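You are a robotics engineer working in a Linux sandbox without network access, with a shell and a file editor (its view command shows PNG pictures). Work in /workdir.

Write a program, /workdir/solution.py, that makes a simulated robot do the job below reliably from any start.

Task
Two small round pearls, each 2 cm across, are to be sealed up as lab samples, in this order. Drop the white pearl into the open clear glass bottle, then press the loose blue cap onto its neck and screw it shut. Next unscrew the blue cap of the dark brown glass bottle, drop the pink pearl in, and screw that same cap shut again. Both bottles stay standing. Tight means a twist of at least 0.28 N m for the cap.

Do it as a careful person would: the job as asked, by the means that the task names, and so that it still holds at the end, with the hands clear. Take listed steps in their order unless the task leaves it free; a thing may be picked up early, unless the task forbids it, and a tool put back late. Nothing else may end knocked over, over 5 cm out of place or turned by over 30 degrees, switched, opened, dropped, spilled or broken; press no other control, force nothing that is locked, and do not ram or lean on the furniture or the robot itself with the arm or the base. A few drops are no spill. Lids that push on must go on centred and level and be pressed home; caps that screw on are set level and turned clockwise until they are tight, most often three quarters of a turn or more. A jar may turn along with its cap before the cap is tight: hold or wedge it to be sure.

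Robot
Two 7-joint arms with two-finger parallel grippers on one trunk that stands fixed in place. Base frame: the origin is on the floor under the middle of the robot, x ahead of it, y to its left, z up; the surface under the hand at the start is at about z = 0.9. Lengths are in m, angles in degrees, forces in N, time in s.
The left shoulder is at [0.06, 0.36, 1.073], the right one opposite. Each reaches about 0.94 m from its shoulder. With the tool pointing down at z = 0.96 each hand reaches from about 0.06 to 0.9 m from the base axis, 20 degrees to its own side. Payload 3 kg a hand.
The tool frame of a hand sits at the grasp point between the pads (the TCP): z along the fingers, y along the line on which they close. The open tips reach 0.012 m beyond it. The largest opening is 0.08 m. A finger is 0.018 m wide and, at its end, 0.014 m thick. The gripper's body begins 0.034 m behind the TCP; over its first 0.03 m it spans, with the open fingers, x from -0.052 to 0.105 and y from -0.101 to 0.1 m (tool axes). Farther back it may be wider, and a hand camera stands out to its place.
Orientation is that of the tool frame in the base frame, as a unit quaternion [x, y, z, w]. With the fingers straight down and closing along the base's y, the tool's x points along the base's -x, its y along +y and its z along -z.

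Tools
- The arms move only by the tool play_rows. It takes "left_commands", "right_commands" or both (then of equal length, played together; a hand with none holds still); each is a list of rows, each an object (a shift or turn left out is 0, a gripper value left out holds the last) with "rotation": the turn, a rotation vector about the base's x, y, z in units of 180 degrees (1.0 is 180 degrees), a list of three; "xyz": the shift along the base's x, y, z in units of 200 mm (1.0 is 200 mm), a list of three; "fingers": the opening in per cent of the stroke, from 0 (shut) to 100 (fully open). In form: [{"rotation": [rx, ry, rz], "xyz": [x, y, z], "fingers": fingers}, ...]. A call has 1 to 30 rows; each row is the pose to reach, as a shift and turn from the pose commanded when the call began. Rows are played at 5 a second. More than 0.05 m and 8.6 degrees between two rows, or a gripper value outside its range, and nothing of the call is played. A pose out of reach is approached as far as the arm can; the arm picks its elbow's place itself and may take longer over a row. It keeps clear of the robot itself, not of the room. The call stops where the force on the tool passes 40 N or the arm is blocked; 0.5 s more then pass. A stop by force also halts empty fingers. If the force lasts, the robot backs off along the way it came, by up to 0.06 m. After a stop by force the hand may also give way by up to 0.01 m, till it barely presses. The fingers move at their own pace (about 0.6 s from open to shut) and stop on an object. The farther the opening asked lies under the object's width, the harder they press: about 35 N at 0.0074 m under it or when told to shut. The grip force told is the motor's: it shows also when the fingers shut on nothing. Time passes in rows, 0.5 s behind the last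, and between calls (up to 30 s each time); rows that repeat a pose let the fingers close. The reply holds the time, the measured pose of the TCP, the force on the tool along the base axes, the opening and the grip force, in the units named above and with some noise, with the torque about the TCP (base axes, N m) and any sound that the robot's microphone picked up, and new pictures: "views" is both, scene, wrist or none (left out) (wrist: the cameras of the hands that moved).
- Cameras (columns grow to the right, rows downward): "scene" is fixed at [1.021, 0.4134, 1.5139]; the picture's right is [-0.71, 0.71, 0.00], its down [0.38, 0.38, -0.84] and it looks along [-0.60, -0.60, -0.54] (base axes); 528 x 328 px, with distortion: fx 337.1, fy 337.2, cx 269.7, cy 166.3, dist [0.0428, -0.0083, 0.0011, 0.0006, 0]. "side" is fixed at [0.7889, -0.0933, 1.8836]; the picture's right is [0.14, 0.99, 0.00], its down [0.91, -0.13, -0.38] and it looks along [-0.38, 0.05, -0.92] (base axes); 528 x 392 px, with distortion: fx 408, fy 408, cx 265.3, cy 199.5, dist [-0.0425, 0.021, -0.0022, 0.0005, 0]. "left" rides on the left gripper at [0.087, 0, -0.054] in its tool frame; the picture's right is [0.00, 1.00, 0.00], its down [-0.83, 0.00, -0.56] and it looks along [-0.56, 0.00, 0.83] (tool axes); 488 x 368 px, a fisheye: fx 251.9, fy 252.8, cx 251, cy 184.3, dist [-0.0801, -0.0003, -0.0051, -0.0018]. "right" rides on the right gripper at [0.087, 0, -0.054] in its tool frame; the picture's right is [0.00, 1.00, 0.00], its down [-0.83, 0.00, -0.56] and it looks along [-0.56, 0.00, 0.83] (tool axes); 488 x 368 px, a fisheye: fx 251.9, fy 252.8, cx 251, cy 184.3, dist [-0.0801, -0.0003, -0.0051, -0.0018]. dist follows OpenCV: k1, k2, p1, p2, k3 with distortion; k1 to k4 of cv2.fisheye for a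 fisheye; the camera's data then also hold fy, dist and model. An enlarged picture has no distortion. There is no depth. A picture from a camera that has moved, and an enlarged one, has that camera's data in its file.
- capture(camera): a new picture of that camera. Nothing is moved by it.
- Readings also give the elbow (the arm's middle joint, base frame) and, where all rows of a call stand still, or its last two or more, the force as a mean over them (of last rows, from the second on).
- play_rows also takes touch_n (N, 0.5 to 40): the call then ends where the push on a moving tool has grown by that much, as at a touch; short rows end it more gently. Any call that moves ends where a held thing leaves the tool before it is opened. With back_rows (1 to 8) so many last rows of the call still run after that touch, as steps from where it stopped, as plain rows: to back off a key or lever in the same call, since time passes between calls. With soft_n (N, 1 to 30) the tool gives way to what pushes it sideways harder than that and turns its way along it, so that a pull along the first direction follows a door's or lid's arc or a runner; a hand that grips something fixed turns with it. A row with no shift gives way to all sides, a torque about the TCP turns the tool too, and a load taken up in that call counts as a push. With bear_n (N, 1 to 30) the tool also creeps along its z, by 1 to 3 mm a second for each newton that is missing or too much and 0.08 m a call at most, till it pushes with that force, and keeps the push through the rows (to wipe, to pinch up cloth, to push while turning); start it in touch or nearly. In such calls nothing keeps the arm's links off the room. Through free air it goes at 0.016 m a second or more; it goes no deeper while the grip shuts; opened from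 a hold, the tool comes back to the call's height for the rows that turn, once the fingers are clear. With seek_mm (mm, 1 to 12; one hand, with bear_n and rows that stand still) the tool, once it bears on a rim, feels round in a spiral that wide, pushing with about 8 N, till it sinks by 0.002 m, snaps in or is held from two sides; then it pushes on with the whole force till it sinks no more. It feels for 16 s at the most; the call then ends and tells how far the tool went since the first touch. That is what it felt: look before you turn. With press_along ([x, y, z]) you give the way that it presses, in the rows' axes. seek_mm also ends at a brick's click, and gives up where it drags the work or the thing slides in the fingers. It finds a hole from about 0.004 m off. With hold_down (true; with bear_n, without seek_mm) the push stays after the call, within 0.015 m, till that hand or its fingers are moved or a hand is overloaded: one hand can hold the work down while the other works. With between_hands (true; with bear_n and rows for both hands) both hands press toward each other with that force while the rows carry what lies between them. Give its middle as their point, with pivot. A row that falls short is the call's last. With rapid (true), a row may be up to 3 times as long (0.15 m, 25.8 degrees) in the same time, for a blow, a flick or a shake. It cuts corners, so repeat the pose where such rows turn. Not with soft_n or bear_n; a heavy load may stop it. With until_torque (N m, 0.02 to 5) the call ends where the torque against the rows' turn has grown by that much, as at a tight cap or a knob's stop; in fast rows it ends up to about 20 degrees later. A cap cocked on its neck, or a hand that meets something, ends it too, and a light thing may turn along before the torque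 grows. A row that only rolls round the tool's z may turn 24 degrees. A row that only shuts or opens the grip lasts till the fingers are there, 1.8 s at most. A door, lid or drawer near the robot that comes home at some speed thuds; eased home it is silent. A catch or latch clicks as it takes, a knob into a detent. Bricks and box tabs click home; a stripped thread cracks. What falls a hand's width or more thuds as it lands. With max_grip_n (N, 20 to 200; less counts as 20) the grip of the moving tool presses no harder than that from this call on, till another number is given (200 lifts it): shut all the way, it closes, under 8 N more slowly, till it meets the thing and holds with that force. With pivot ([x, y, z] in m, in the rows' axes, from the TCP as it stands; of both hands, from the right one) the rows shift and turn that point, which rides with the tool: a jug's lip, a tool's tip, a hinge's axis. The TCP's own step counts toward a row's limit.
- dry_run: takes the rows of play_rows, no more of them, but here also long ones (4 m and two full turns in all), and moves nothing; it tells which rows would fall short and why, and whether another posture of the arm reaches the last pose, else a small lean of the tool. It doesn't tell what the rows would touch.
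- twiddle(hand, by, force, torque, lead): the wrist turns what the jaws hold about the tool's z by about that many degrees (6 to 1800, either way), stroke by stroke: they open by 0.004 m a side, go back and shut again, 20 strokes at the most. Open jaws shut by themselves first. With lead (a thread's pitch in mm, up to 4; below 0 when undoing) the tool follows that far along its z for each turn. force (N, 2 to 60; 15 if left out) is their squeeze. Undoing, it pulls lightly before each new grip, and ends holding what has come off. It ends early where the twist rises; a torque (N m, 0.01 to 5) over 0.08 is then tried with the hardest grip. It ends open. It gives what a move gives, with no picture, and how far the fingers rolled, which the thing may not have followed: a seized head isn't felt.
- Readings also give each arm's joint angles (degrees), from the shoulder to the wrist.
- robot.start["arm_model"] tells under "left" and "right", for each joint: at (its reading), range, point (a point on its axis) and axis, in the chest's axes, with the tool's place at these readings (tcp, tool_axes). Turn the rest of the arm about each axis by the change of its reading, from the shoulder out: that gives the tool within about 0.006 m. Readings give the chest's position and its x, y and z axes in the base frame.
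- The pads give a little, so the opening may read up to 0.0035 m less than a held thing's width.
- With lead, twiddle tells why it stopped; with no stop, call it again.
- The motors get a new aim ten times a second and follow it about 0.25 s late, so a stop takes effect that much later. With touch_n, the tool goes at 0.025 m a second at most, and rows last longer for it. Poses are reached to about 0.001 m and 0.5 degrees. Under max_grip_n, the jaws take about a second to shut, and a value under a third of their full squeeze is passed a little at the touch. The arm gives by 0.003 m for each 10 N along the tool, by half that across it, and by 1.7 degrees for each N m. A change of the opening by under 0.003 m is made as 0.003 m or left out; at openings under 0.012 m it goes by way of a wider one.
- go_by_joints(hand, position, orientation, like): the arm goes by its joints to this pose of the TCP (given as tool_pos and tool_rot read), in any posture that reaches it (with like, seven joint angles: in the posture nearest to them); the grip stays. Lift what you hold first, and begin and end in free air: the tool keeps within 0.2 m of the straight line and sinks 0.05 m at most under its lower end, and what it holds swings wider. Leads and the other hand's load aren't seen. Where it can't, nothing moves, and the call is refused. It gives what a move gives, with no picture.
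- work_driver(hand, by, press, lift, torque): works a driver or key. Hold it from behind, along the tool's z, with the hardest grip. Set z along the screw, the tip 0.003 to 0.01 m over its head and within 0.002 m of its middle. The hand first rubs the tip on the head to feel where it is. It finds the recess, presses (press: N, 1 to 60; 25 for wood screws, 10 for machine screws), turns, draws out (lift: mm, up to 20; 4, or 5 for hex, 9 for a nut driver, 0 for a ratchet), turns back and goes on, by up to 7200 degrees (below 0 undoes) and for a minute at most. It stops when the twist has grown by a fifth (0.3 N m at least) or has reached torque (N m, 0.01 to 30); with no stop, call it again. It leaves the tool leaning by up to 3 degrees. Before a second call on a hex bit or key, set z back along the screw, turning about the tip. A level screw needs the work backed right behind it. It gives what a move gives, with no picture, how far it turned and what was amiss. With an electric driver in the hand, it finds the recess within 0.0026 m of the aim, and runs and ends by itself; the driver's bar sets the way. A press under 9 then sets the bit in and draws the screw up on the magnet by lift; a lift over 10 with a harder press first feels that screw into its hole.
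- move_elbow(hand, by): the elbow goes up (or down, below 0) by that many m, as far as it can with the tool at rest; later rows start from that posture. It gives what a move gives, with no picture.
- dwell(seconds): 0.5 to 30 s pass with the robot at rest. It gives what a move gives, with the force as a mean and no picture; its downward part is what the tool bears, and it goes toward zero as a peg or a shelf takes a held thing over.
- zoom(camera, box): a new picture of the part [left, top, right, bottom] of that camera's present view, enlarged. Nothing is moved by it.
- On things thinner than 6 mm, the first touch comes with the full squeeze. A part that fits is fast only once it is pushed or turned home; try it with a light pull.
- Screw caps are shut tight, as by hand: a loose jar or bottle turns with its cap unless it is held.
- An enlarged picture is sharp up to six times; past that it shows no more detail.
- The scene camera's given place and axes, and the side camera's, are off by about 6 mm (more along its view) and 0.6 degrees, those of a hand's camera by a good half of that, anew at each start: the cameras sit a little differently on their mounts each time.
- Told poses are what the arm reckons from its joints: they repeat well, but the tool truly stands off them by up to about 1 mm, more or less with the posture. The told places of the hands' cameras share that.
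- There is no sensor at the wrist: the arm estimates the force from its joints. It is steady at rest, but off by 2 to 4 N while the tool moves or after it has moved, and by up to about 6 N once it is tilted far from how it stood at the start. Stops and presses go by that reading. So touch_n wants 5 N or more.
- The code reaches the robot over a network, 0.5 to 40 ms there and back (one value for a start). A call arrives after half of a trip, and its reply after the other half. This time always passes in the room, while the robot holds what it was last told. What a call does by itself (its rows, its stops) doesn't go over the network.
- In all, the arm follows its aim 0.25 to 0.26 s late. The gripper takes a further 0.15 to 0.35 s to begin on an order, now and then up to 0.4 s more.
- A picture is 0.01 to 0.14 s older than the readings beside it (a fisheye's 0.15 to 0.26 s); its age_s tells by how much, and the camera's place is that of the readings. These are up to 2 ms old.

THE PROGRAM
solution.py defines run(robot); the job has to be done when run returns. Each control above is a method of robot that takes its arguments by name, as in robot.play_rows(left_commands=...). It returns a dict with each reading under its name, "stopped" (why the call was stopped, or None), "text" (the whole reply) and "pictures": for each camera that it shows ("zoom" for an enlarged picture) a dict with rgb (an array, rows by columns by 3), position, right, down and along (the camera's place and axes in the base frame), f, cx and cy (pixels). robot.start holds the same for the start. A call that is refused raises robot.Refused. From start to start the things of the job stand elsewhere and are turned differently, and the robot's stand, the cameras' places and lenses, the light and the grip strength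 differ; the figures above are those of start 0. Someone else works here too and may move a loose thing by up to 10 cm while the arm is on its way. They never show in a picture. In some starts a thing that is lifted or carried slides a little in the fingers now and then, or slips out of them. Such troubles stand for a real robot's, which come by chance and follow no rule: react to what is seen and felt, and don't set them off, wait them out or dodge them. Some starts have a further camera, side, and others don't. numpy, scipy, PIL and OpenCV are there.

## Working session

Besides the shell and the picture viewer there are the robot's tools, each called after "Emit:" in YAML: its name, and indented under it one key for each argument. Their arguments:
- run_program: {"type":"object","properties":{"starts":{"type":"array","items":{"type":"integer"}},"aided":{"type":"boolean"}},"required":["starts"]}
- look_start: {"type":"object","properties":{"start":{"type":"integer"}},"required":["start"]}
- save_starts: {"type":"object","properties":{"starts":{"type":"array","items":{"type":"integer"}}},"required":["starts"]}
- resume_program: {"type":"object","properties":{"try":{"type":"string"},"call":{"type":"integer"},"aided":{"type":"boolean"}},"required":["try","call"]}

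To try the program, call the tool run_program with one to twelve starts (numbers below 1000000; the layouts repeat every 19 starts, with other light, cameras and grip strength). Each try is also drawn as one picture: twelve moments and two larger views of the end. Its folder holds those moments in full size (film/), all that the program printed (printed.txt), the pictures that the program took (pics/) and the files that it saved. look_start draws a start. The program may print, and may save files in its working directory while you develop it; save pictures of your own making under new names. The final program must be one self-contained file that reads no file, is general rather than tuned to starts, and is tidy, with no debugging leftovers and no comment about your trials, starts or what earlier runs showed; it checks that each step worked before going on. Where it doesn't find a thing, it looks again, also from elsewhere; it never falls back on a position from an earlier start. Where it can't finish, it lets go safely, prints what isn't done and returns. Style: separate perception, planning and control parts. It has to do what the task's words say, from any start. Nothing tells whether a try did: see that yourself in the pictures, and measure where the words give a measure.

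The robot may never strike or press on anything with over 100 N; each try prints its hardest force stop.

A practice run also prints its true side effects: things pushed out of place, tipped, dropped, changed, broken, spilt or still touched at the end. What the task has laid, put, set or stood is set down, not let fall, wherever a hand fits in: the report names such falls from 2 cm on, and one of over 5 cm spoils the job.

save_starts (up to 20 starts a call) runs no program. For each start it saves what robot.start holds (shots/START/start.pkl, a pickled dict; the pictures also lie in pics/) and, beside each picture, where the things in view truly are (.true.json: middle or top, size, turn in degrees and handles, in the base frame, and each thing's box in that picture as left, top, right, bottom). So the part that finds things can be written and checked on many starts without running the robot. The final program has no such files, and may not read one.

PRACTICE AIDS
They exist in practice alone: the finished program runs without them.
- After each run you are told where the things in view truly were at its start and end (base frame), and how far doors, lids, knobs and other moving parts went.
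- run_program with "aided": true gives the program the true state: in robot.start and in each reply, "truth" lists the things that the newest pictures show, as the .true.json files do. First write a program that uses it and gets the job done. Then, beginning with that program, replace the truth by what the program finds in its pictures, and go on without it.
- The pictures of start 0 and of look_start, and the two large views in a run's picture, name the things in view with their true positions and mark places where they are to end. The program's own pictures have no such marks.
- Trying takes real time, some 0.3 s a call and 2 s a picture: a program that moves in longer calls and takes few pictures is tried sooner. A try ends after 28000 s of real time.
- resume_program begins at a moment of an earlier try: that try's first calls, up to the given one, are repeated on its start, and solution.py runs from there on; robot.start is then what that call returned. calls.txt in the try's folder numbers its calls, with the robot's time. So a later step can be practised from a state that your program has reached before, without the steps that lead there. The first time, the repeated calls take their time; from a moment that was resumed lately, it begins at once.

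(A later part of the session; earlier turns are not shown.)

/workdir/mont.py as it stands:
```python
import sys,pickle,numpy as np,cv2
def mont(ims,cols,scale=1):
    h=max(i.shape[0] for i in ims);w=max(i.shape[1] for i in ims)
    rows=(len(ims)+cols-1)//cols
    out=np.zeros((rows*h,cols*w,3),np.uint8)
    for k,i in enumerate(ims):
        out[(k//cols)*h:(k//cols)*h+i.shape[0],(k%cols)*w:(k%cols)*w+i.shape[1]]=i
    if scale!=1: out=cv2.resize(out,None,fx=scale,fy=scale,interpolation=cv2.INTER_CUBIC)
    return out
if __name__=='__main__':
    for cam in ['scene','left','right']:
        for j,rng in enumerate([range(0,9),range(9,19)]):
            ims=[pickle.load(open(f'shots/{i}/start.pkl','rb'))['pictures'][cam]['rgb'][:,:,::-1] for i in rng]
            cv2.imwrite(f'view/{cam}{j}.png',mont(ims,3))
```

View /workdir/view/scene0.png

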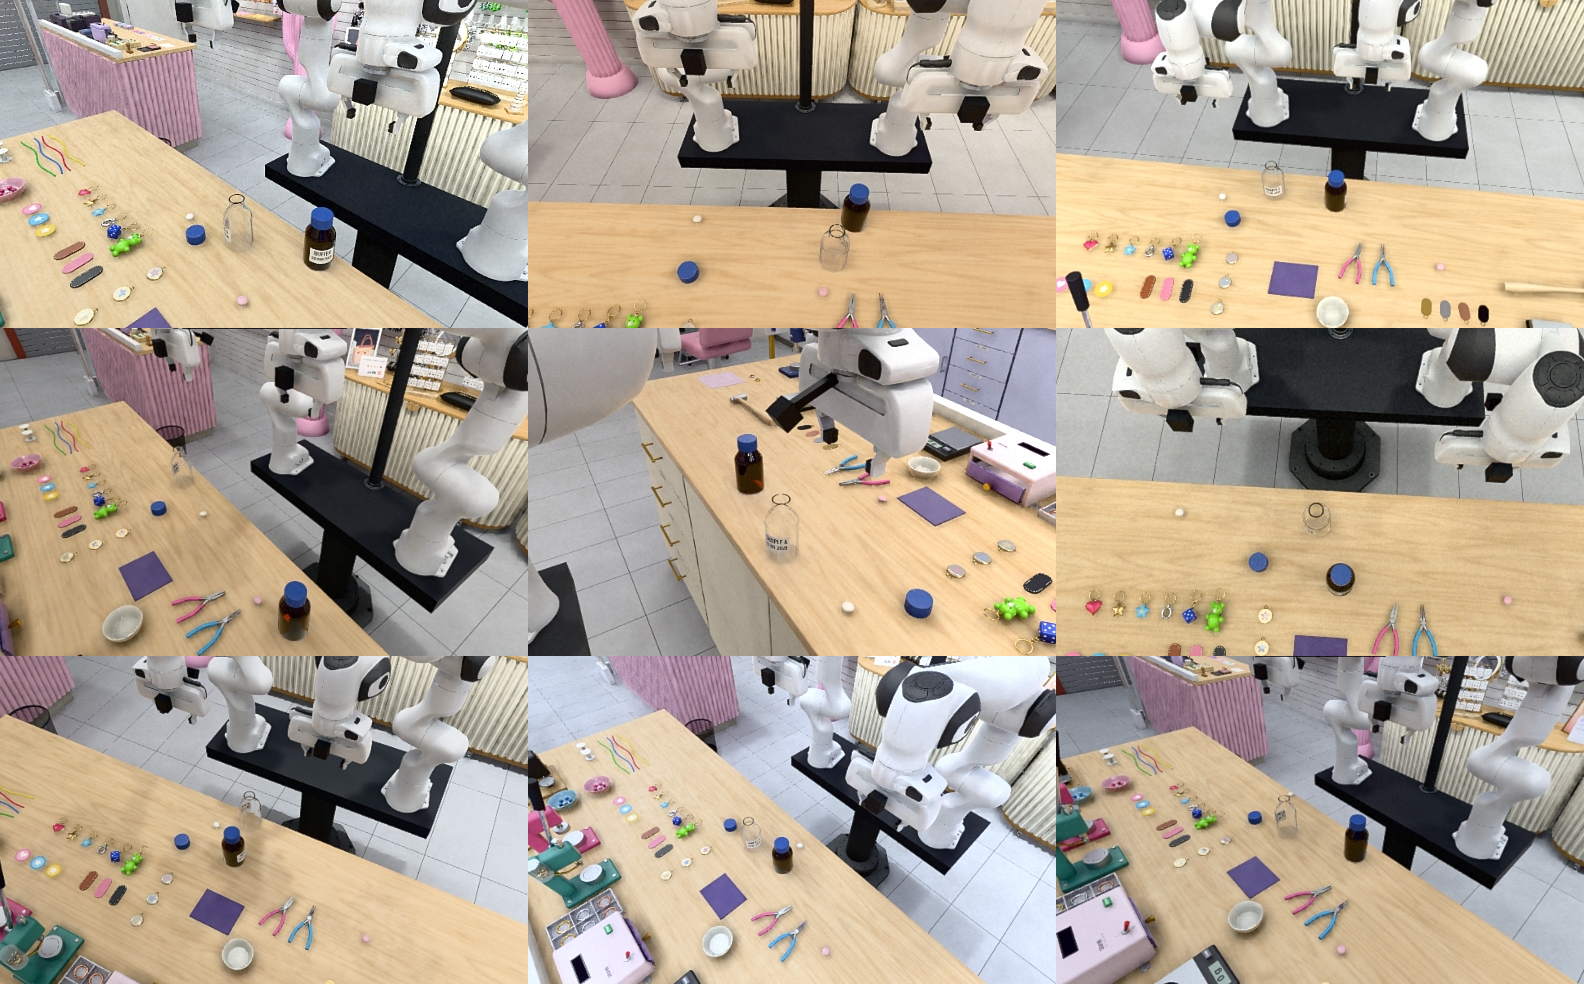

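View /workdir/view/left0.png

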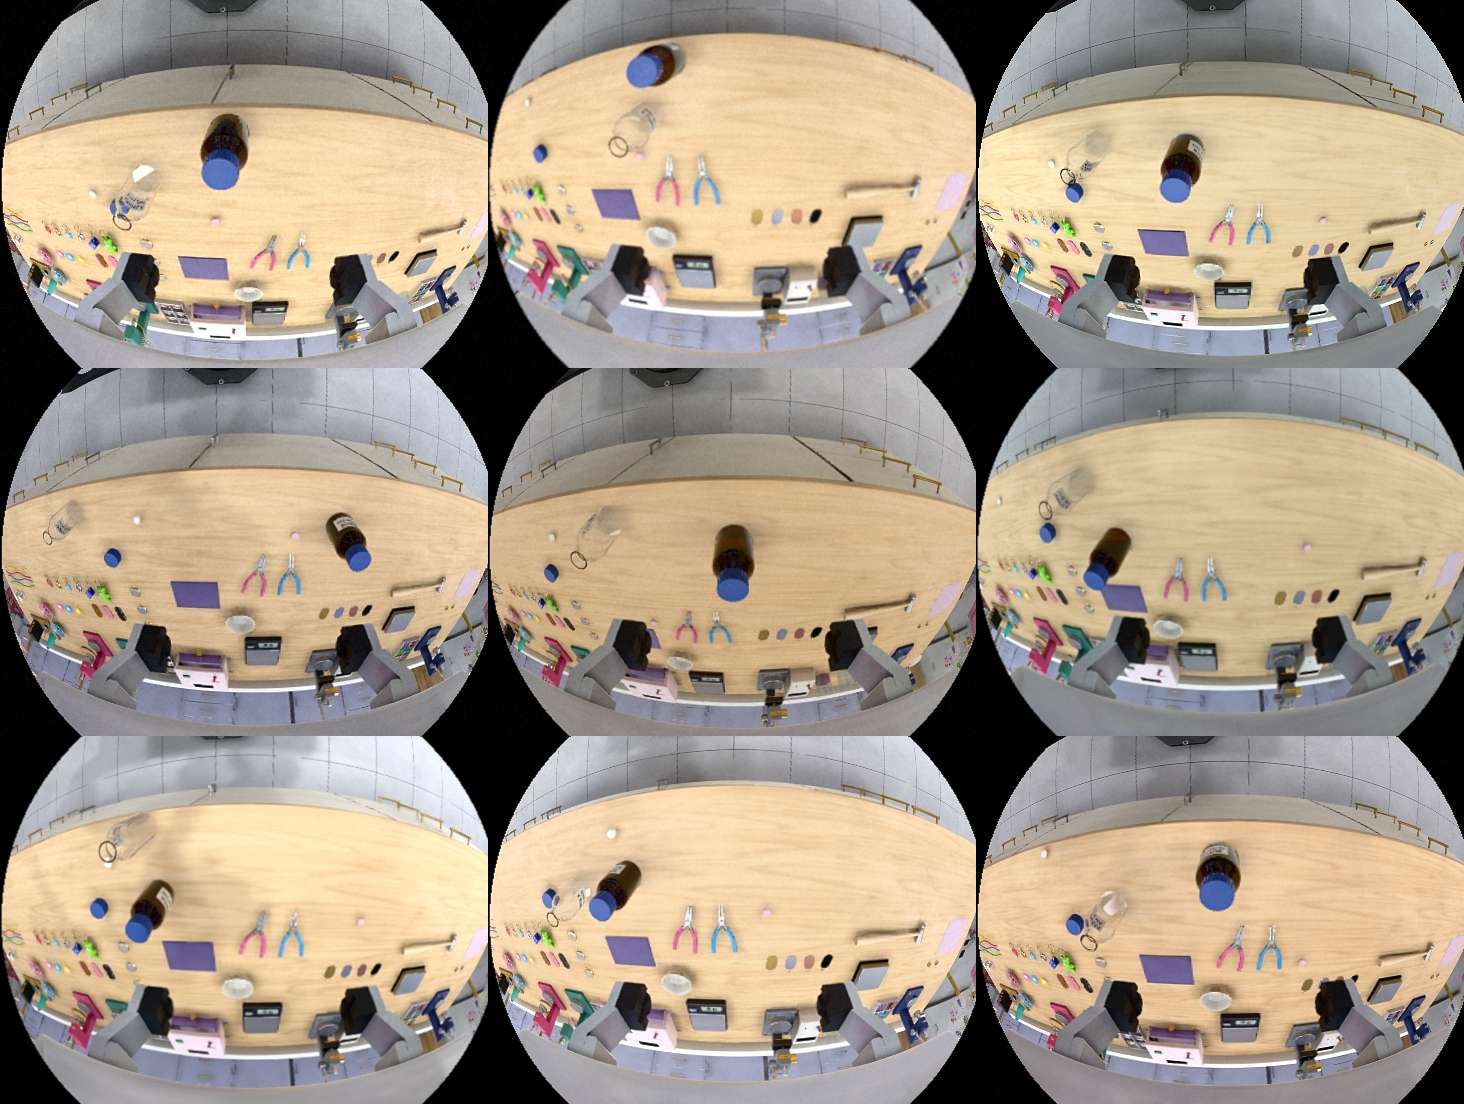

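```bash
cd /workdir; python3 -c "
import pickle,json,glob
for i in range(17,19):
    s=pickle.load(open(f'shots/{i}/start.pkl','rb'))
    print(i, s['left_tool_pos'], s['right_tool_pos'], list(s['pictures']), s['pictures']['scene']['position'])
    seen={}
    for f in glob.glob(f'shots/{i}/pics/*.true.json'):
        for t in json.load(open(f))['things']:
            if 'centre' in t: seen[(t['name'],tuple(t['centre']))]=t
    for k,t in sorted(seen.items()): print('    ',t)
"
```

```text
17 [0.6063, 0.2617, 1.2727] [0.4414, -0.202, 1.3462] ['scene', 'right', 'left', 'side'] [0.2919 0.7259 1.6052]
     {'name': 'cap', 'centre': [0.575, 0.213, 1.029], 'size': [0.047, 0.047, 0.026], 'yaw': -102.0, 'tilt': 0, 'foot_top_z': [1.016, 1.042], 'box': [184, 62, 228, 103]}
     {'name': 'coin pearl', 'centre': [0.566, -0.138, 0.906], 'size': [0.021, 0.02, 0.012], 'yaw': 156.0, 'tilt': 0, 'foot_top_z': [0.9, 0.912], 'box': [60, 87, 69, 100]}
     {'name': 'coin pearl', 'centre': [0.764, 0.327, 0.906], 'size': [0.021, 0.02, 0.012], 'yaw': 114.0, 'tilt': 0, 'foot_top_z': [0.9, 0.912], 'box': [275, 160, 288, 171]}
     {'name': 'flat-nose pliers', 'centre': [0.774, 0.178, 0.905], 'size': [0.132, 0.033, 0.01], 'yaw': 170.0, 'tilt': 0, 'foot_top_z': [0.9, 0.91], 'box': [198, 139, 214, 197]}
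     {'name': 'flat-nose pliers moving handle', 'centre': [0.784, 0.15, 0.905], 'moves': 'turns', 'axis': [0.0, 0.0, -1.0], 'pivot': [0.748, 0.173, 0.905], 'now': 5.0, 'shut_open': [0.0, 30.0], 'box': [185, 139, 207, 194]}
     {'name': 'lab bottle', 'centre': [0.575, 0.213, 0.968], 'size': [0.07, 0.07, 0.136], 'yaw': -102.0, 'tilt': 0, 'foot_top_z': [0.9, 1.036], 'box': [185, 48, 240, 101]}
     {'name': 'lab bottle', 'centre': [0.581, -0.261, 0.968], 'size': [0.07, 0.07, 0.136], 'yaw': -112.0, 'tilt': 0, 'foot_top_z': [0.9, 1.036], 'box': [5, 90, 51, 144]}
     {'name': 'round-nose pliers', 'centre': [0.77, 0.26, 0.905], 'size': [0.135, 0.033, 0.01], 'yaw': -175.0, 'tilt': 0, 'foot_top_z': [0.9, 0.91], 'box': [238, 138, 258, 196]}
     {'name': 'round-nose pliers moving handle', 'centre': [0.792, 0.235, 0.905], 'moves': 'turns', 'axis': [0.0, 0.0, -1.0], 'pivot': [0.748, 0.248, 0.905], 'now': 5.0, 'shut_open': [0.0, 30.0], 'box': [229, 137, 245, 197]}
18 [0.5905, 0.2668, 1.2951] [0.4375, -0.2104, 1.3414] ['scene', 'right', 'left', 'side'] [ 0.9298 -0.9086  1.8403]
     {'name': 'cap', 'centre': [0.639, 0.076, 1.029], 'size': [0.047, 0.047, 0.026], 'yaw': 77.0, 'tilt': 0, 'foot_top_z': [1.016, 1.042], 'box': [111, 119, 146, 157]}
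     {'name': 'coin pearl', 'centre': [0.719, -0.27, 0.906], 'size': [0.021, 0.02, 0.012], 'yaw': -6.0, 'tilt': 0, 'foot_top_z': [0.9, 0.912], 'box': [51, 152, 56, 161]}
     {'name': 'coin pearl', 'centre': [0.8, 0.485, 0.906], 'size': [0.021, 0.02, 0.012], 'yaw': 116.0, 'tilt': 0, 'foot_top_z': [0.9, 0.912], 'box': [343, 177, 352, 187]}
     {'name': 'lab bottle', 'centre': [0.639, 0.076, 0.968], 'size': [0.07, 0.07, 0.136], 'yaw': 77.0, 'tilt': 0, 'foot_top_z': [0.9, 1.036], 'box': [118, 94, 172, 149]}
     {'name': 'lab bottle', 'centre': [0.742, -0.034, 0.968], 'size': [0.07, 0.07, 0.136], 'yaw': -137.0, 'tilt': 0, 'foot_top_z': [0.9, 1.036], 'box': [85, 145, 133, 204]}
```

View /workdir/view/scene1.png

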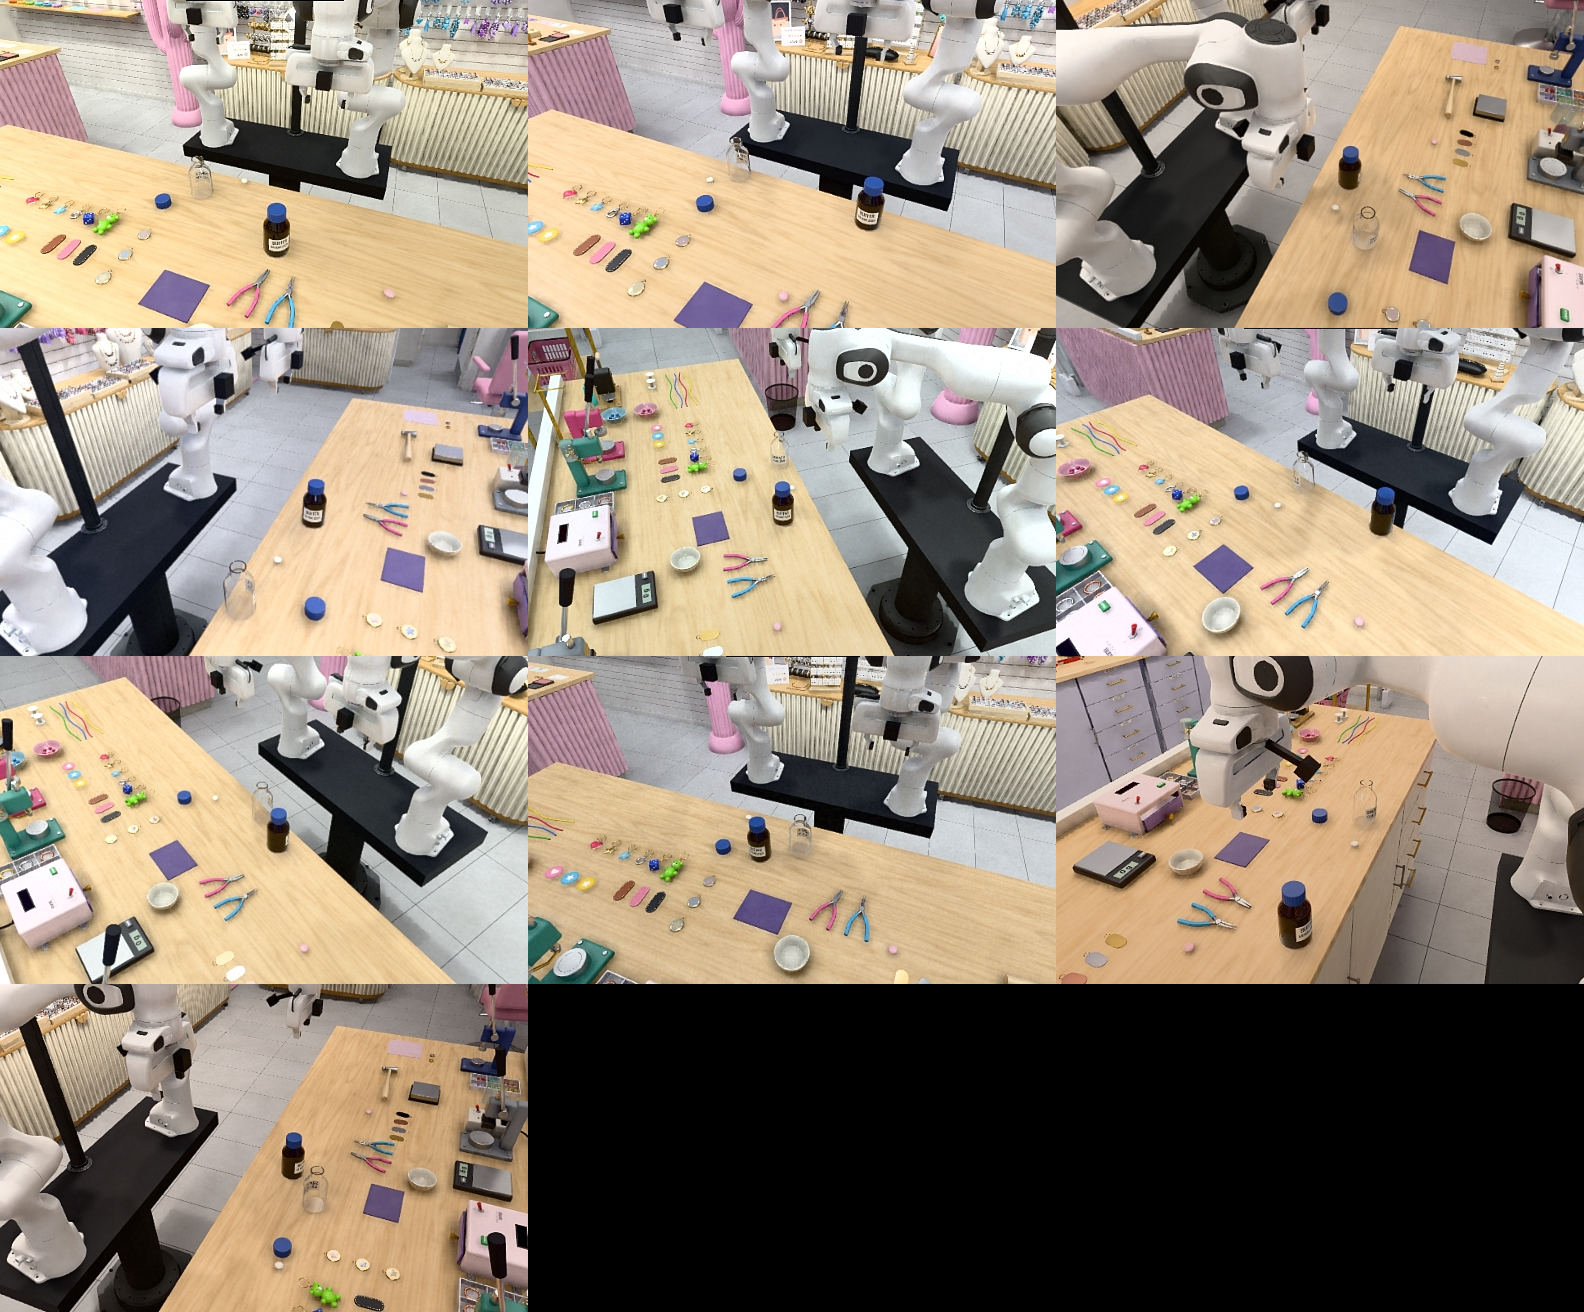

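View /workdir/view/right0.png

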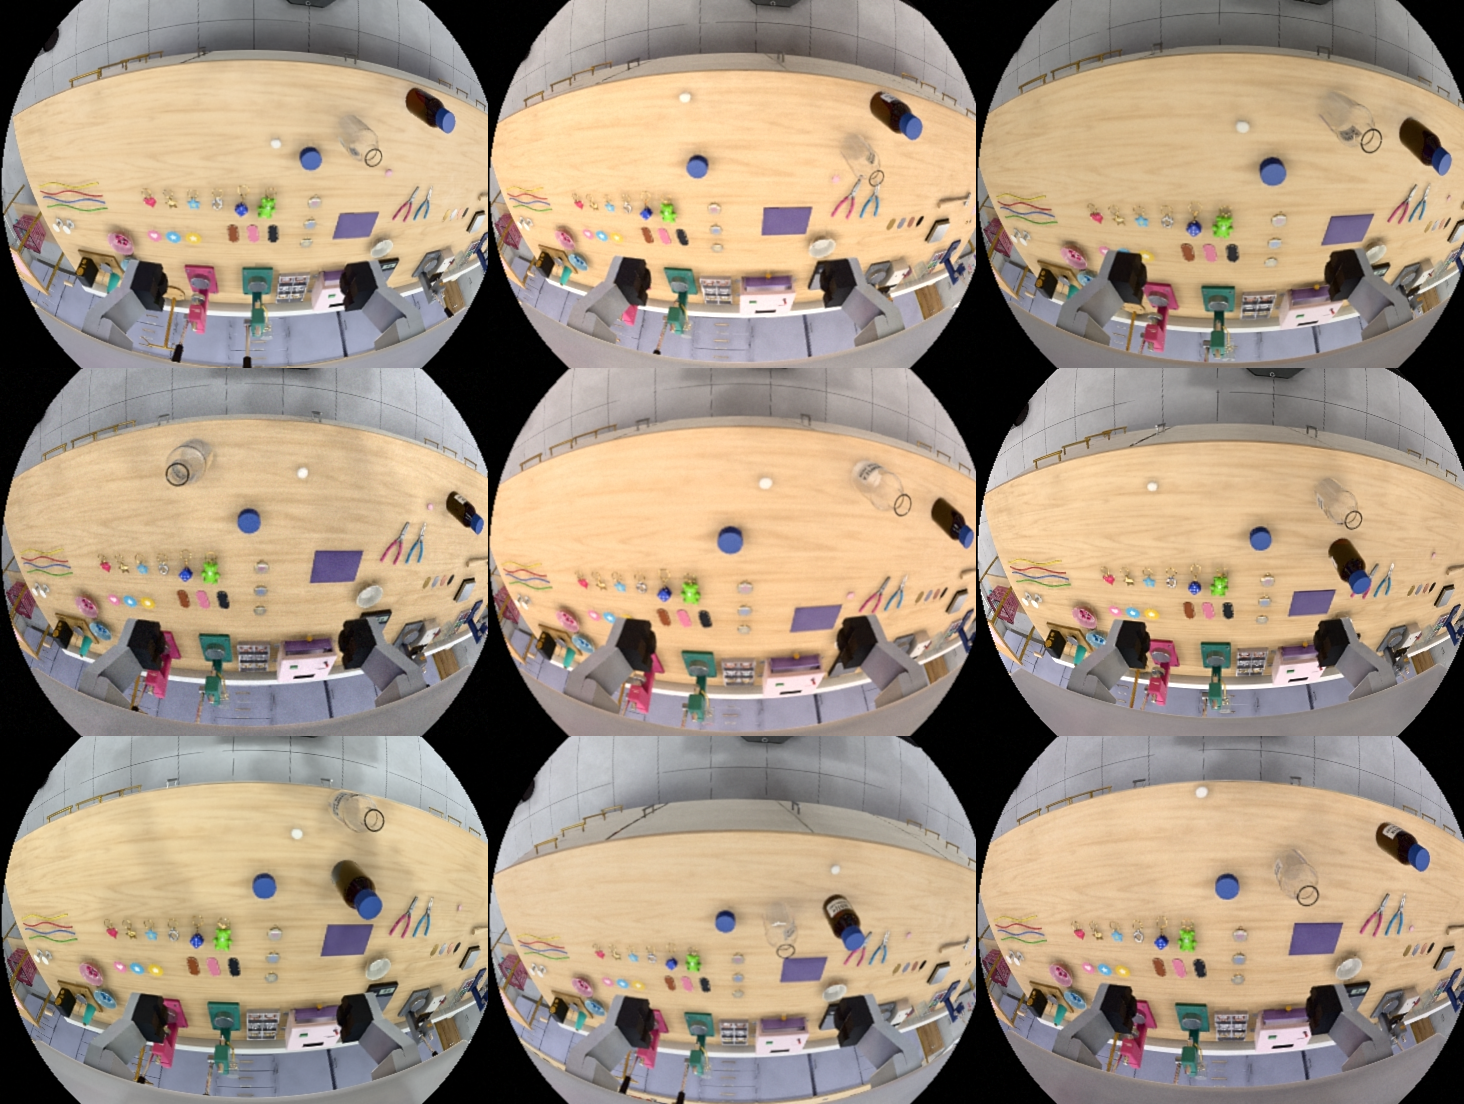

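```bash
cd /workdir; cat > solution.py <<'E'
import numpy as np, pickle
from scipy.spatial.transform import Rotation as Rot
def show(tag,r):
    print('==',tag); print(r['text']); print({k:v for k,v in r.items() if k not in('text','pictures') and not k.startswith(('left_','right_','chest'))})
    for c,p in r.get('pictures',{}).items(): print(c,{a:(b if a!='rgb' else b.shape) for a,b in p.items()})
def run(robot):
    s=robot.start
    print(s['truth'])
    print([m for m in dir(robot) if not m.startswith('_')])
    show('zoom',robot.zoom(camera='scene',box=[230,0,420,160]))
    show('zoom',robot.zoom(camera='scene',box=[200,95,290,245]))
    show('zoom',robot.zoom(camera='right',box=[340,80,440,150]))
    show('dry',robot.dry_run(right_commands=[{'xyz':[0.5,0,-1],'rotation':[0,0,0]},{'xyz':[3,0,-1],'rotation':[0,0,0]}]))
    show('joints',robot.go_by_joints(hand='right',position=[0.64,-0.17,1.05],orientation=[0,1,0,0]))
    show('cap',robot.capture(camera='right'))
    show('zoom',robot.zoom(camera='right',box=[200,100,320,220]))
    show('rows',robot.play_rows(right_commands=[{'xyz':[0,0,0.1],'fingers':50},{'xyz':[0,0,0.2]}],views='wrist'))
    show('dwell',robot.dwell(seconds=0.5))
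    show('tw',robot.twiddle(hand='right',by=100,lead=3))
    show('el',robot.move_elbow(hand='right',by=-0.05))
E
```

```text
(no output)
```

Emit:
run_program:
  starts: [4]
  aided: true

```text
start 4: the program ran to its end; ended at 9 s after 11 calls; force stops 0; side effects: none; picture: runs/002_start4/film.png
truly, at the start (base frame, m): coin pearl middle [0.599, -0.108, 0.906], turned 122.0 degrees; lab bottle top [0.572, 0.087, 0.905], turned -51.0 degrees; lab bottle middle [0.572, 0.087, 0.968], turned -51.0 degrees; lab bottle middle [0.62, 0.343, 0.968], turned 110.0 degrees; coin pearl middle [0.873, 0.126, 0.906], turned -68.0 degrees; lab bottle top [0.62, 0.343, 0.905], turned 110.0 degrees; cap middle [0.62, 0.343, 1.029], turned 110.0 degrees; cap middle [0.71, -0.17, 0.913], turned 90.0 degrees
truly, at the end (base frame, m): coin pearl middle [0.599, -0.108, 0.906], turned 122.0 degrees; lab bottle top [0.572, 0.087, 0.905], turned -51.0 degrees; lab bottle middle [0.572, 0.087, 0.968], turned -51.0 degrees; lab bottle middle [0.62, 0.343, 0.968], turned 110.0 degrees; coin pearl middle [0.873, 0.126, 0.906], turned -68.0 degrees; lab bottle top [0.62, 0.343, 0.905], turned 110.0 degrees; cap middle [0.71, -0.17, 0.913], turned 90.0 degrees; resin pendant middle [0.84, -0.14, 0.902], turned 90.0 degrees; cap middle [0.62, 0.343, 1.029], turned 110.0 degrees; resin bear keyring middle [0.832, -0.26, 0.915], turned 83.0 degrees; dice keyring middle [0.826, -0.322, 0.909], turned 83.0 degrees; resin pendant middle [0.915, -0.14, 0.902], turned 90.0 degrees; swivel clasp middle [0.829, -0.384, 0.903], turned 84.0 degrees; leather fob middle [0.95, -0.24, 0.902], turned -175.0 degrees; leather fob middle [0.95, -0.295, 0.902],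 turned -173.0 degrees; flower charm middle [0.829, -0.446, 0.904], turned 89.0 degrees
e: [0.6, -0.6, 2.3]
right_ft_torque: [-0.04, 0.11, 0.11]
right_width: 0.0
right_grasp_force: 21.8
right_joint angles: [84.7, 37.5, -83.1, 100.7, 38.4, 77.2, -6.5]
right_elbow: [0.16, -0.168, 1.3181]
chest position: [0.0, 0.0003, 1.073]
chest axes: [[1.0, 0.0, 0.0], [0.0, 1.0, 0.0], [0.0, 0.0, 1.0]]
{'stopped': None, 'time_s': 9.4, 'truth': [{'name': 'coin pearl', 'centre': [0.599, -0.108, 0.906], 'size': [0.021, 0.02, 0.012], 'yaw': 122.0, 'tilt': 0, 'foot_top_z': [0.9, 0.912]}, {'name': 'lab bottle', 'top': [0.572, 0.087, 0.905], 'size': [0.048, 0.048], 'yaw': -51.0}, {'name': 'lab bottle', 'centre': [0.572, 0.087, 0.968], 'size': [0.07, 0.07, 0.136], 'yaw': -51.0, 'tilt': 0, 'foot_top_z': [0.9, 1.036]}, {'name': 'lab bottle', 'centre': [0.62, 0.343, 0.968], 'size': [0.07, 0.07, 0.136], 'yaw': 110.0, 'tilt': 0, 'foot_top_z': [0.9, 1.036]}, {'name': 'coin pearl', 'centre': [0.873, 0.126, 0.906], 'size': [0.021, 0.02, 0.012], 'yaw': -68.0, 'tilt': 0, 'foot_top_z': [0.9, 0.912]}, {'name': 'lab bottle', 'top': [0.62, 0.343, 0.905], 'size': [0.048, 0.048], 'yaw': 110.0}, {'name': 'cap', 'centre': [0.71, -0.17, 0.913], 'size': [0.047, 0.047, 0.026], 'yaw': 90.0, 'tilt': 0, 'foot_top_z': [0.9, 0.926]}, {'name': 'resin pendant', 'centre': [0.84, -0.14, 0.902], 'size': [0.036, 0.036, 0.005], 'yaw': 90.0, 'tilt': 0, 'foot_top_z': [0.9, 0.905]}, {'name': 'cap', 'centre': [0.62, 0.343, 1.029], 'size': [0.047, 0.047, 0.026], 'yaw': 110.0, 'tilt': 0, 'foot_top_z': [1.016, 1.042]}, {'name': 'resin bear keyring', 'centre': [0.832, -0.26, 0.915], 'size': [0.047, 0.108, 0.031], 'yaw': 83.0, 'tilt': 9, 'foot_top_z': [0.891, 0.939]}, {'name': 'dice keyring', 'centre': [0.826, -0.322, 0.909], 'size': [0.033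, 0.083, 0.028], 'yaw': 83.0, 'tilt': 11, 'foot_top_z': [0.887, 0.931]}, {'name': 'resin pendant', 'centre': [0.915, -0.14, 0.902], 'size': [0.036, 0.036, 0.005], 'yaw': 90.0, 'tilt': 0, 'foot_top_z': [0.9, 0.905]}, {'name': 'swivel clasp', 'centre': [0.829, -0.384, 0.903], 'size': [0.031, 0.068, 0.006], 'yaw': 84.0, 'tilt': 0, 'foot_top_z': [0.9, 0.906]}, {'name': 'leather fob', 'centre': [0.95, -0.24, 0.902], 'size': [0.07, 0.03, 0.004], 'yaw': -175.0, 'tilt': 0, 'foot_top_z': [0.9, 0.904]}, {'name': 'leather fob', 'centre': [0.95, -0.295, 0.902], 'size': [0.07, 0.03, 0.004], 'yaw': -173.0, 'tilt': 0, 'foot_top_z': [0.9, 0.904]}, {'name': 'flower charm', 'centre': [0.829, -0.446, 0.904], 'size': [0.036, 0.064, 0.007], 'yaw': 89.0, 'tilt': 0, 'foot_top_z': [0.9, 0.907]}]}
```

```bash
cd /workdir; ls -R runs/002_start4; cat runs/002_start4/calls.txt; grep -v -e '^left_' -e '^chest' runs/002_start4/printed.txt | cut -c1-420
```

```text
runs/002_start4:
calls.txt
film
film.png
pics
printed.txt
solution.py

runs/002_start4/film:
00_0s.png
01_0s.png
02_0s.png
03_7s.png
04_7s.png
05_7s.png
06_7s.png
07_7s.png
08_7s.png
09_9s.png
10_9s.png
11_9s.png

runs/002_start4/pics:
000_left.json
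000_left.png
000_right.json
000_right.png
000_scene.json
000_scene.png
000_side.json
000_side.png
001_zoom.json
001_zoom.png
002_zoom.json
002_zoom.png
003_zoom.json
003_zoom.png
006_right.json
006_right.png
007_zoom.json
007_zoom.png
008_right.json
008_right.png
1 0.0 s zoom
2 0.1 s zoom
3 0.1 s zoom
4 0.1 s dry_run
5 1.4 s go_by_joints
6 1.5 s capture
7 1.5 s zoom
8 2.4 s play_rows
9 3.4 s dwell
10 6.9 s twiddle
11 9.4 s move_elbow
[{'name': 'coin pearl', 'centre': [0.599, -0.108, 0.906], 'size': [0.021, 0.02, 0.012], 'yaw': 122.0, 'tilt': 0, 'foot_top_z': [0.9, 0.912]}, {'name': 'lab bottle', 'top': [0.572, 0.087, 0.905], 'size': [0.048, 0.048], 'yaw': -51.0}, {'name': 'lab bottle', 'centre': [0.572, 0.087, 0.968], 'size': [0.07, 0.07, 0.136], 'yaw': -51.0, 'tilt': 0, 'foot_top_z': [0.9, 1.036]}, {'name': 'lab bottle', 'centre': [0.62, 0.343, 
['Refused', 'start']
== zoom
2.06 times; it has an f, cx and cy of its own
{'stopped': None, '2.06 times; it has an f, cx and cy of its own': '', 'truth': [{'name': 'coin pearl', 'centre': [0.599, -0.108, 0.906], 'size': [0.021, 0.02, 0.012], 'yaw': 122.0, 'tilt': 0, 'foot_top_z': [0.9, 0.912]}, {'name': 'lab bottle', 'top': [0.572, 0.087, 0.905], 'size': [0.048, 0.048], 'yaw': -51.0}, {'name': 'lab bottle', 'centre': [0.572, 0.087, 0.968], 'size': [0.07, 0.07, 0.136], 'yaw': -51.0, 'tilt':
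zoom {'position': array([ 0.2417, -0.5307,  1.5299]), 'right': array([ 0.8624, -0.5062,  0.    ]), 'down': array([-0.2852, -0.486 , -0.8261]), 'along': array([ 0.4182,  0.7125, -0.5635]), 'f': 905.2, 'cx': 150.6, 'cy': 341.3, 'age_s': 0.063, 'rgb': (328, 528, 3)}
== zoom
2.19 times; it has an f, cx and cy of its own
{'stopped': None, '2.19 times; it has an f, cx and cy of its own': '', 'truth': [{'name': 'coin pearl', 'centre': [0.599, -0.108, 0.906], 'size': [0.021, 0.02, 0.012], 'yaw': 122.0, 'tilt': 0, 'foot_top_z': [0.9, 0.912]}, {'name': 'lab bottle', 'top': [0.572, 0.087, 0.905], 'size': [0.048, 0.048], 'yaw': -51.0}, {'name': 'lab bottle', 'centre': [0.572, 0.087, 0.968], 'size': [0.07, 0.07, 0.136], 'yaw': -51.0, 'tilt':
zoom {'position': array([ 0.2417, -0.5307,  1.5299]), 'right': array([ 0.8624, -0.5062,  0.    ]), 'down': array([-0.2852, -0.486 , -0.8261]), 'along': array([ 0.4182,  0.7125, -0.5635]), 'f': 962.4, 'cx': 318.0, 'cy': 156.1, 'age_s': 0.083, 'rgb': (328, 528, 3)}
== zoom
2.48 times; it has an f, cx and cy of its own
{'stopped': None, '2.48 times; it has an f, cx and cy of its own': '', 'truth': [{'name': 'coin pearl', 'centre': [0.599, -0.108, 0.906], 'size': [0.021, 0.02, 0.012], 'yaw': 122.0, 'tilt': 0, 'foot_top_z': [0.9, 0.912]}, {'name': 'lab bottle', 'top': [0.572, 0.087, 0.905], 'size': [0.048, 0.048], 'yaw': -51.0}, {'name': 'lab bottle', 'centre': [0.572, 0.087, 0.968], 'size': [0.07, 0.07, 0.136], 'yaw': -51.0, 'tilt':
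zoom {'position': array([ 0.458 , -0.1522,  1.3205]), 'right': array([-1.8e-03,  1.0e+00, -3.0e-04]), 'down': array([0.8266, 0.0017, 0.5629]), 'along': array([ 5.629e-01,  8.000e-04, -8.266e-01]), 'f': 623.8, 'cx': -235.0, 'cy': 487.6, 'age_s': 0.237, 'rgb': (488, 488, 3)}
== dry
right hand would fall short: row 2 (row 2: the arm is stretched; short by 0.335 m and 0.0 degrees; no clear posture reaches the last pose from here)
{'stopped': None, 'right hand would fall short': 'row 2 (row 2: the arm is stretched; short by 0.335 m and 0.0 degrees; no clear posture reaches the last pose from here)', 'truth': [{'name': 'coin pearl', 'centre': [0.599, -0.108, 0.906], 'size': [0.021, 0.02, 0.012], 'yaw': 122.0, 'tilt': 0, 'foot_top_z': [0.9, 0.912]}, {'name': 'lab bottle', 'top': [0.572, 0.087, 0.905], 'size': [0.048, 0.048], 'yaw': -51.0}, {'nam
== joints
time_s: 1.4
right_tool_pos: [0.6404, -0.1702, 1.0505]
right_tool_rot: [-0.001, 1.0, 0.001, 0.0]
right_wrist_force: [-1.0, -1.4, 1.4]
right_ft_torque: [0.04, -0.06, 0.12]
right_width: 0.08
right_grasp_force: 0.0
right_joint angles: [20.5, 11.7, -2.6, 106.5, 0.6, 61.8, 17.6]
right_elbow: [0.1972, -0.313, 1.3659]
{'stopped': None, 'time_s': 1.4, 'truth': [{'name': 'coin pearl', 'centre': [0.599, -0.108, 0.906], 'size': [0.021, 0.02, 0.012], 'yaw': 122.0, 'tilt': 0, 'foot_top_z': [0.9, 0.912]}, {'name': 'lab bottle', 'top': [0.572, 0.087, 0.905], 'size': [0.048, 0.048], 'yaw': -51.0}, {'name': 'lab bottle', 'centre': [0.572, 0.087, 0.968], 'size': [0.07, 0.07, 0.136], 'yaw': -51.0, 'tilt': 0, 'foot_top_z': [0.9, 1.036]}, {'nam
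== cap
taken
{'stopped': None, 'taken': '', 'truth': [{'name': 'coin pearl', 'centre': [0.599, -0.108, 0.906], 'size': [0.021, 0.02, 0.012], 'yaw': 122.0, 'tilt': 0, 'foot_top_z': [0.9, 0.912]}, {'name': 'lab bottle', 'top': [0.572, 0.087, 0.905], 'size': [0.048, 0.048], 'yaw': -51.0}, {'name': 'lab bottle', 'centre': [0.572, 0.087, 0.968], 'size': [0.07, 0.07, 0.136], 'yaw': -51.0, 'tilt': 0, 'foot_top_z': [0.9, 1.036]}, {'name'
right {'position': array([ 0.5537, -0.171 ,  1.1039]), 'right': array([-2.5e-03,  1.0e+00,  2.0e-04]), 'down': array([0.8263, 0.002 , 0.5632]), 'along': array([ 0.5632,  0.0016, -0.8263]), 'f': 251.9, 'cx': 251.0, 'cy': 184.3, 'fy': 252.8, 'dist': array([-0.0801, -0.0003, -0.0051, -0.0018]), 'model': 'fisheye', 'age_s': 0.224, 'rgb': (368, 488, 3)}
== zoom
3.77 times; it has an f, cx and cy of its own
{'stopped': None, '3.77 times; it has an f, cx and cy of its own': '', 'truth': [{'name': 'coin pearl', 'centre': [0.599, -0.108, 0.906], 'size': [0.021, 0.02, 0.012], 'yaw': 122.0, 'tilt': 0, 'foot_top_z': [0.9, 0.912]}, {'name': 'lab bottle', 'top': [0.572, 0.087, 0.905], 'size': [0.048, 0.048], 'yaw': -51.0}, {'name': 'lab bottle', 'centre': [0.572, 0.087, 0.968], 'size': [0.07, 0.07, 0.136], 'yaw': -51.0, 'tilt':
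zoom {'position': array([ 0.5536, -0.171 ,  1.1038]), 'right': array([-2.5e-03,  1.0e+00,  2.0e-04]), 'down': array([0.8263, 0.0021, 0.5633]), 'along': array([ 0.5633,  0.0016, -0.8263]), 'f': 950.1, 'cx': 205.2, 'cy': 346.0, 'age_s': 0.234, 'rgb': (488, 488, 3)}
== rows
time_s: 2.4
right_tool_pos: [0.64, -0.1701, 1.0902]
right_tool_rot: [-0.001, 1.0, 0.0, 0.001]
right_wrist_force: [0.5, -0.1, -1.0]
right_ft_torque: [-0.08, -0.02, 0.04]
right_width: 0.04
right_grasp_force: 0.1
right_joint angles: [20.4, 10.0, -2.5, 102.9, 0.5, 67.1, 17.7]
right_elbow: [0.1891, -0.316, 1.3699]
right joints allow a turn about the tool's z of: [100.0, -230.0]
{'stopped': None, 'time_s': 2.4, "right joints allow a turn about the tool's z of": [100.0, -230.0], 'truth': [{'name': 'coin pearl', 'centre': [0.599, -0.108, 0.906], 'size': [0.021, 0.02, 0.012], 'yaw': 122.0, 'tilt': 0, 'foot_top_z': [0.9, 0.912]}, {'name': 'lab bottle', 'top': [0.572, 0.087, 0.905], 'size': [0.048, 0.048], 'yaw': -51.0}, {'name': 'lab bottle', 'centre': [0.572, 0.087, 0.968], 'size': [0.07, 0.07,
right {'position': array([ 0.5533, -0.1708,  1.1436]), 'right': array([-2.4e-03,  1.0e+00,  3.0e-04]), 'down': array([0.826 , 0.0018, 0.5637]), 'along': array([ 0.5636,  0.0016, -0.826 ]), 'f': 251.9, 'cx': 251.0, 'cy': 184.3, 'fy': 252.8, 'dist': array([-0.0801, -0.0003, -0.0051, -0.0018]), 'model': 'fisheye', 'age_s': 0.219, 'rgb': (368, 488, 3)}
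== dwell
time_s: 3.4
right_tool_pos: [0.64, -0.1701, 1.0899]
right_tool_rot: [-0.001, 1.0, 0.0, 0.0]
right_wrist_force: [0.3, -0.5, -1.0]
right_mean force: [0.38, -0.38, -0.93]
right_ft_torque: [-0.05, -0.04, 0.04]
right_width: 0.04
right_grasp_force: 0.1
right_joint angles: [20.4, 10.0, -2.5, 102.8, 0.5, 67.1, 17.7]
right_elbow: [0.1891, -0.316, 1.3699]
{'stopped': None, 'time_s': 3.4, 'truth': [{'name': 'coin pearl', 'centre': [0.599, -0.108, 0.906], 'size': [0.021, 0.02, 0.012], 'yaw': 122.0, 'tilt': 0, 'foot_top_z': [0.9, 0.912]}, {'name': 'lab bottle', 'top': [0.572, 0.087, 0.905], 'size': [0.048, 0.048], 'yaw': -51.0}, {'name': 'lab bottle', 'centre': [0.572, 0.087, 0.968], 'size': [0.07, 0.07, 0.136], 'yaw': -51.0, 'tilt': 0, 'foot_top_z': [0.9, 1.036]}, {'nam
== tw
time_s: 6.9
right_tool_pos: [0.64, -0.1701, 1.09]
right_tool_rot: [-0.001, 1.0, 0.0, 0.0]
right_wrist_force: [0.4, -0.4, -1.0]
right_mean force: [0.4, -0.36, -0.93]
right_ft_torque: [-0.05, -0.03, 0.03]
right_width: 0.0
right_grasp_force: 21.8
right_joint angles: [20.4, 10.0, -2.5, 102.8, 0.5, 67.1, 17.7]
right_elbow: [0.1891, -0.316, 1.3699]
fingers rolled: 0.0
strokes: 0
stopped: the jaws are shut, and hold nothing
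{'stopped': 'the jaws are shut, and hold nothing', 'time_s': 6.9, 'fingers rolled': 0.0, 'strokes': 0, 'truth': [{'name': 'coin pearl', 'centre': [0.599, -0.108, 0.906], 'size': [0.021, 0.02, 0.012], 'yaw': 122.0, 'tilt': 0, 'foot_top_z': [0.9, 0.912]}, {'name': 'lab bottle', 'top': [0.572, 0.087, 0.905], 'size': [0.048, 0.048], 'yaw': -51.0}, {'name': 'lab bottle', 'centre': [0.572, 0.087, 0.968], 'size': [0.07, 0.0
== el
time_s: 9.4
right_tool_pos: [0.64, -0.1698, 1.0901]
right_tool_rot: [-0.001, 1.0, 0.001, 0.001]
right_wrist_force: [0.6, -0.6, 2.3]
right_ft_torque: [-0.04, 0.11, 0.11]
right_width: 0.0
right_grasp_force: 21.8
right_joint angles: [84.7, 37.5, -83.1, 100.7, 38.4, 77.2, -6.5]
right_elbow: [0.16, -0.168, 1.3181]
{'stopped': None, 'time_s': 9.4, 'truth': [{'name': 'coin pearl', 'centre': [0.599, -0.108, 0.906], 'size': [0.021, 0.02, 0.012], 'yaw': 122.0, 'tilt': 0, 'foot_top_z': [0.9, 0.912]}, {'name': 'lab bottle', 'top': [0.572, 0.087, 0.905], 'size': [0.048, 0.048], 'yaw': -51.0}, {'name': 'lab bottle', 'centre': [0.572, 0.087, 0.968], 'size': [0.07, 0.07, 0.136], 'yaw': -51.0, 'tilt': 0, 'foot_top_z': [0.9, 1.036]}, {'nam
```

```bash
cd /workdir; grep -c '^left_' runs/002_start4/printed.txt; python3 -c "
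import cv2
from mont import mont
p='runs/002_start4/pics/'
cv2.imwrite('view/a.png',mont([cv2.imread(p+f) for f in ['001_zoom.png','002_zoom.png','003_zoom.png','006_right.png','007_zoom.png','008_right.png']],3))"
```

```text
42
```

View /workdir/view/a.png

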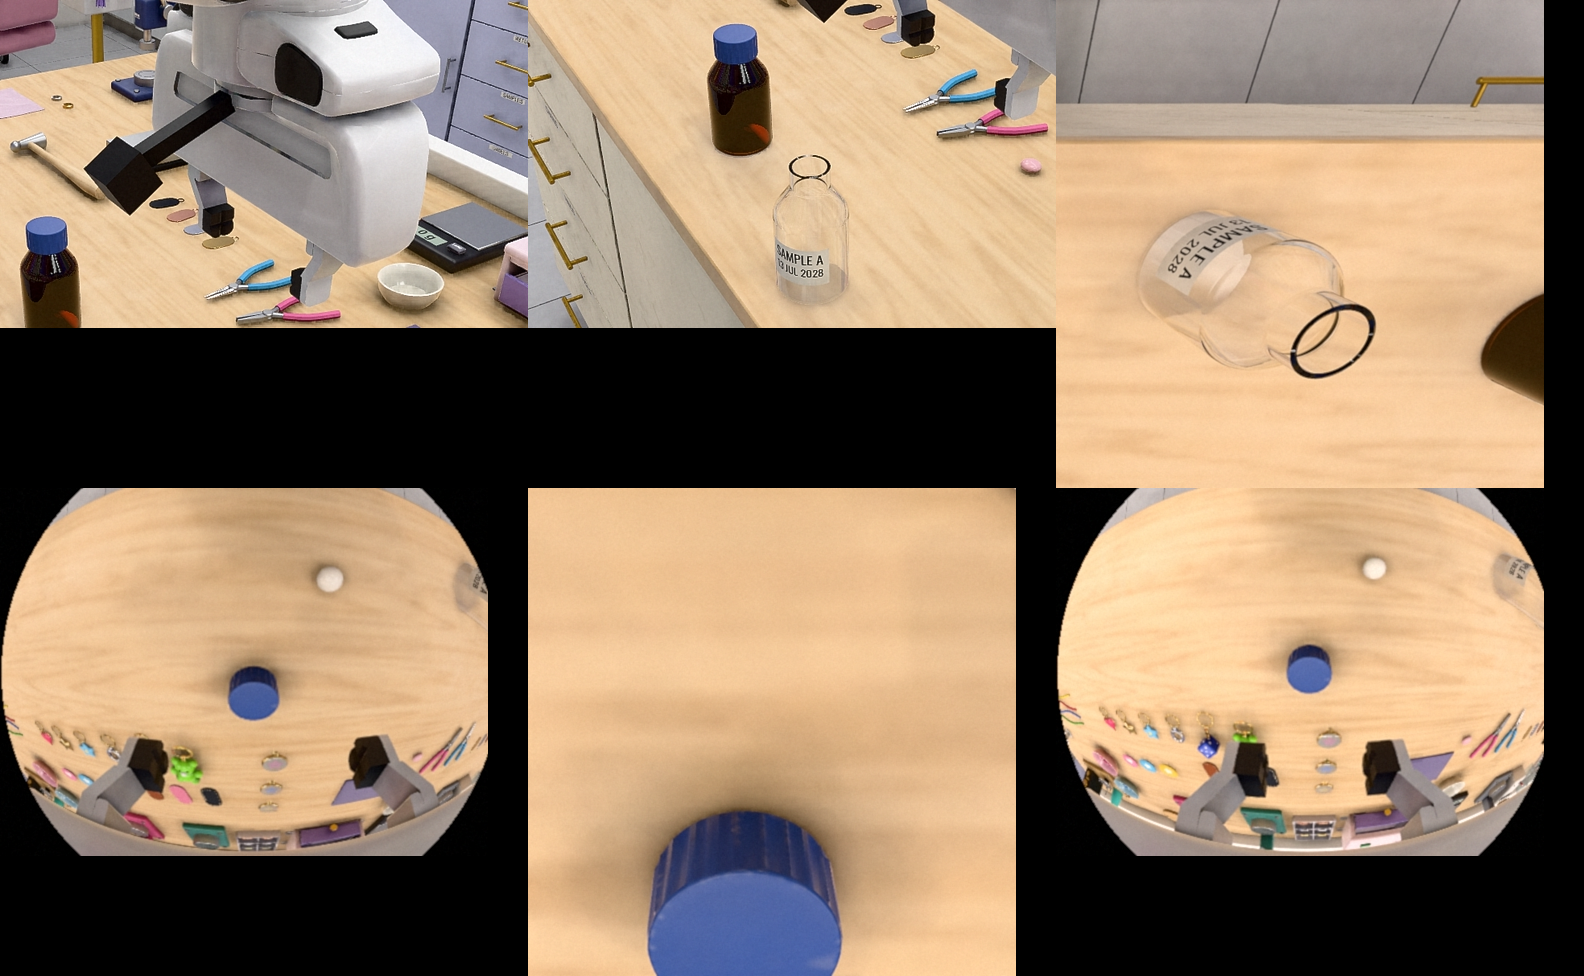

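```bash
cd /workdir; cat > solution.py <<'E'
import numpy as np, pickle
from scipy.spatial.transform import Rotation as Rot
def run(robot):
    s=robot.start
    cam=s['pictures']['scene']
    out=[]
    P=np.array([0.62,0.0,1.25])
    robot.go_by_joints(hand='left',position=[0.35,0.55,1.3],orientation=[0,1,0,0])
    def px(p):
        d=p-cam['position']; z=d@cam['along']
        return cam['cx']+cam['f']*(d@cam['right'])/z, cam['cy']+cam['f']*(d@cam['down'])/z
    v=P-cam['position']; v/=np.linalg.norm(v)
    z=np.array([0,0,-1.]); z=z-(z@v)*v; z/=np.linalg.norm(z)
    for name,R in [('side',np.c_[np.cross(v,z),v,z]),('front',np.c_[v,np.cross(z,v),z]),('side2',np.c_[-np.cross(v,z),-v,z])]:
        try:
            r=robot.go_by_joints(hand='right',position=P.tolist(),orientation=Rot.from_matrix(R).as_quat().tolist())
        except robot.Refused as e:
            print(name,e); continue
        u,w=px(P-0.07*z)
        zz=robot.zoom(camera='scene',box=[int(u-75),int(w-48),int(u+75),int(w+48)])
        out.append((name,{k:x for k,x in r.items() if k!='truth'},zz['pictures']['zoom']))
    pickle.dump(out,open('hand.pkl','wb'))
E
```

```text
(no output)
```

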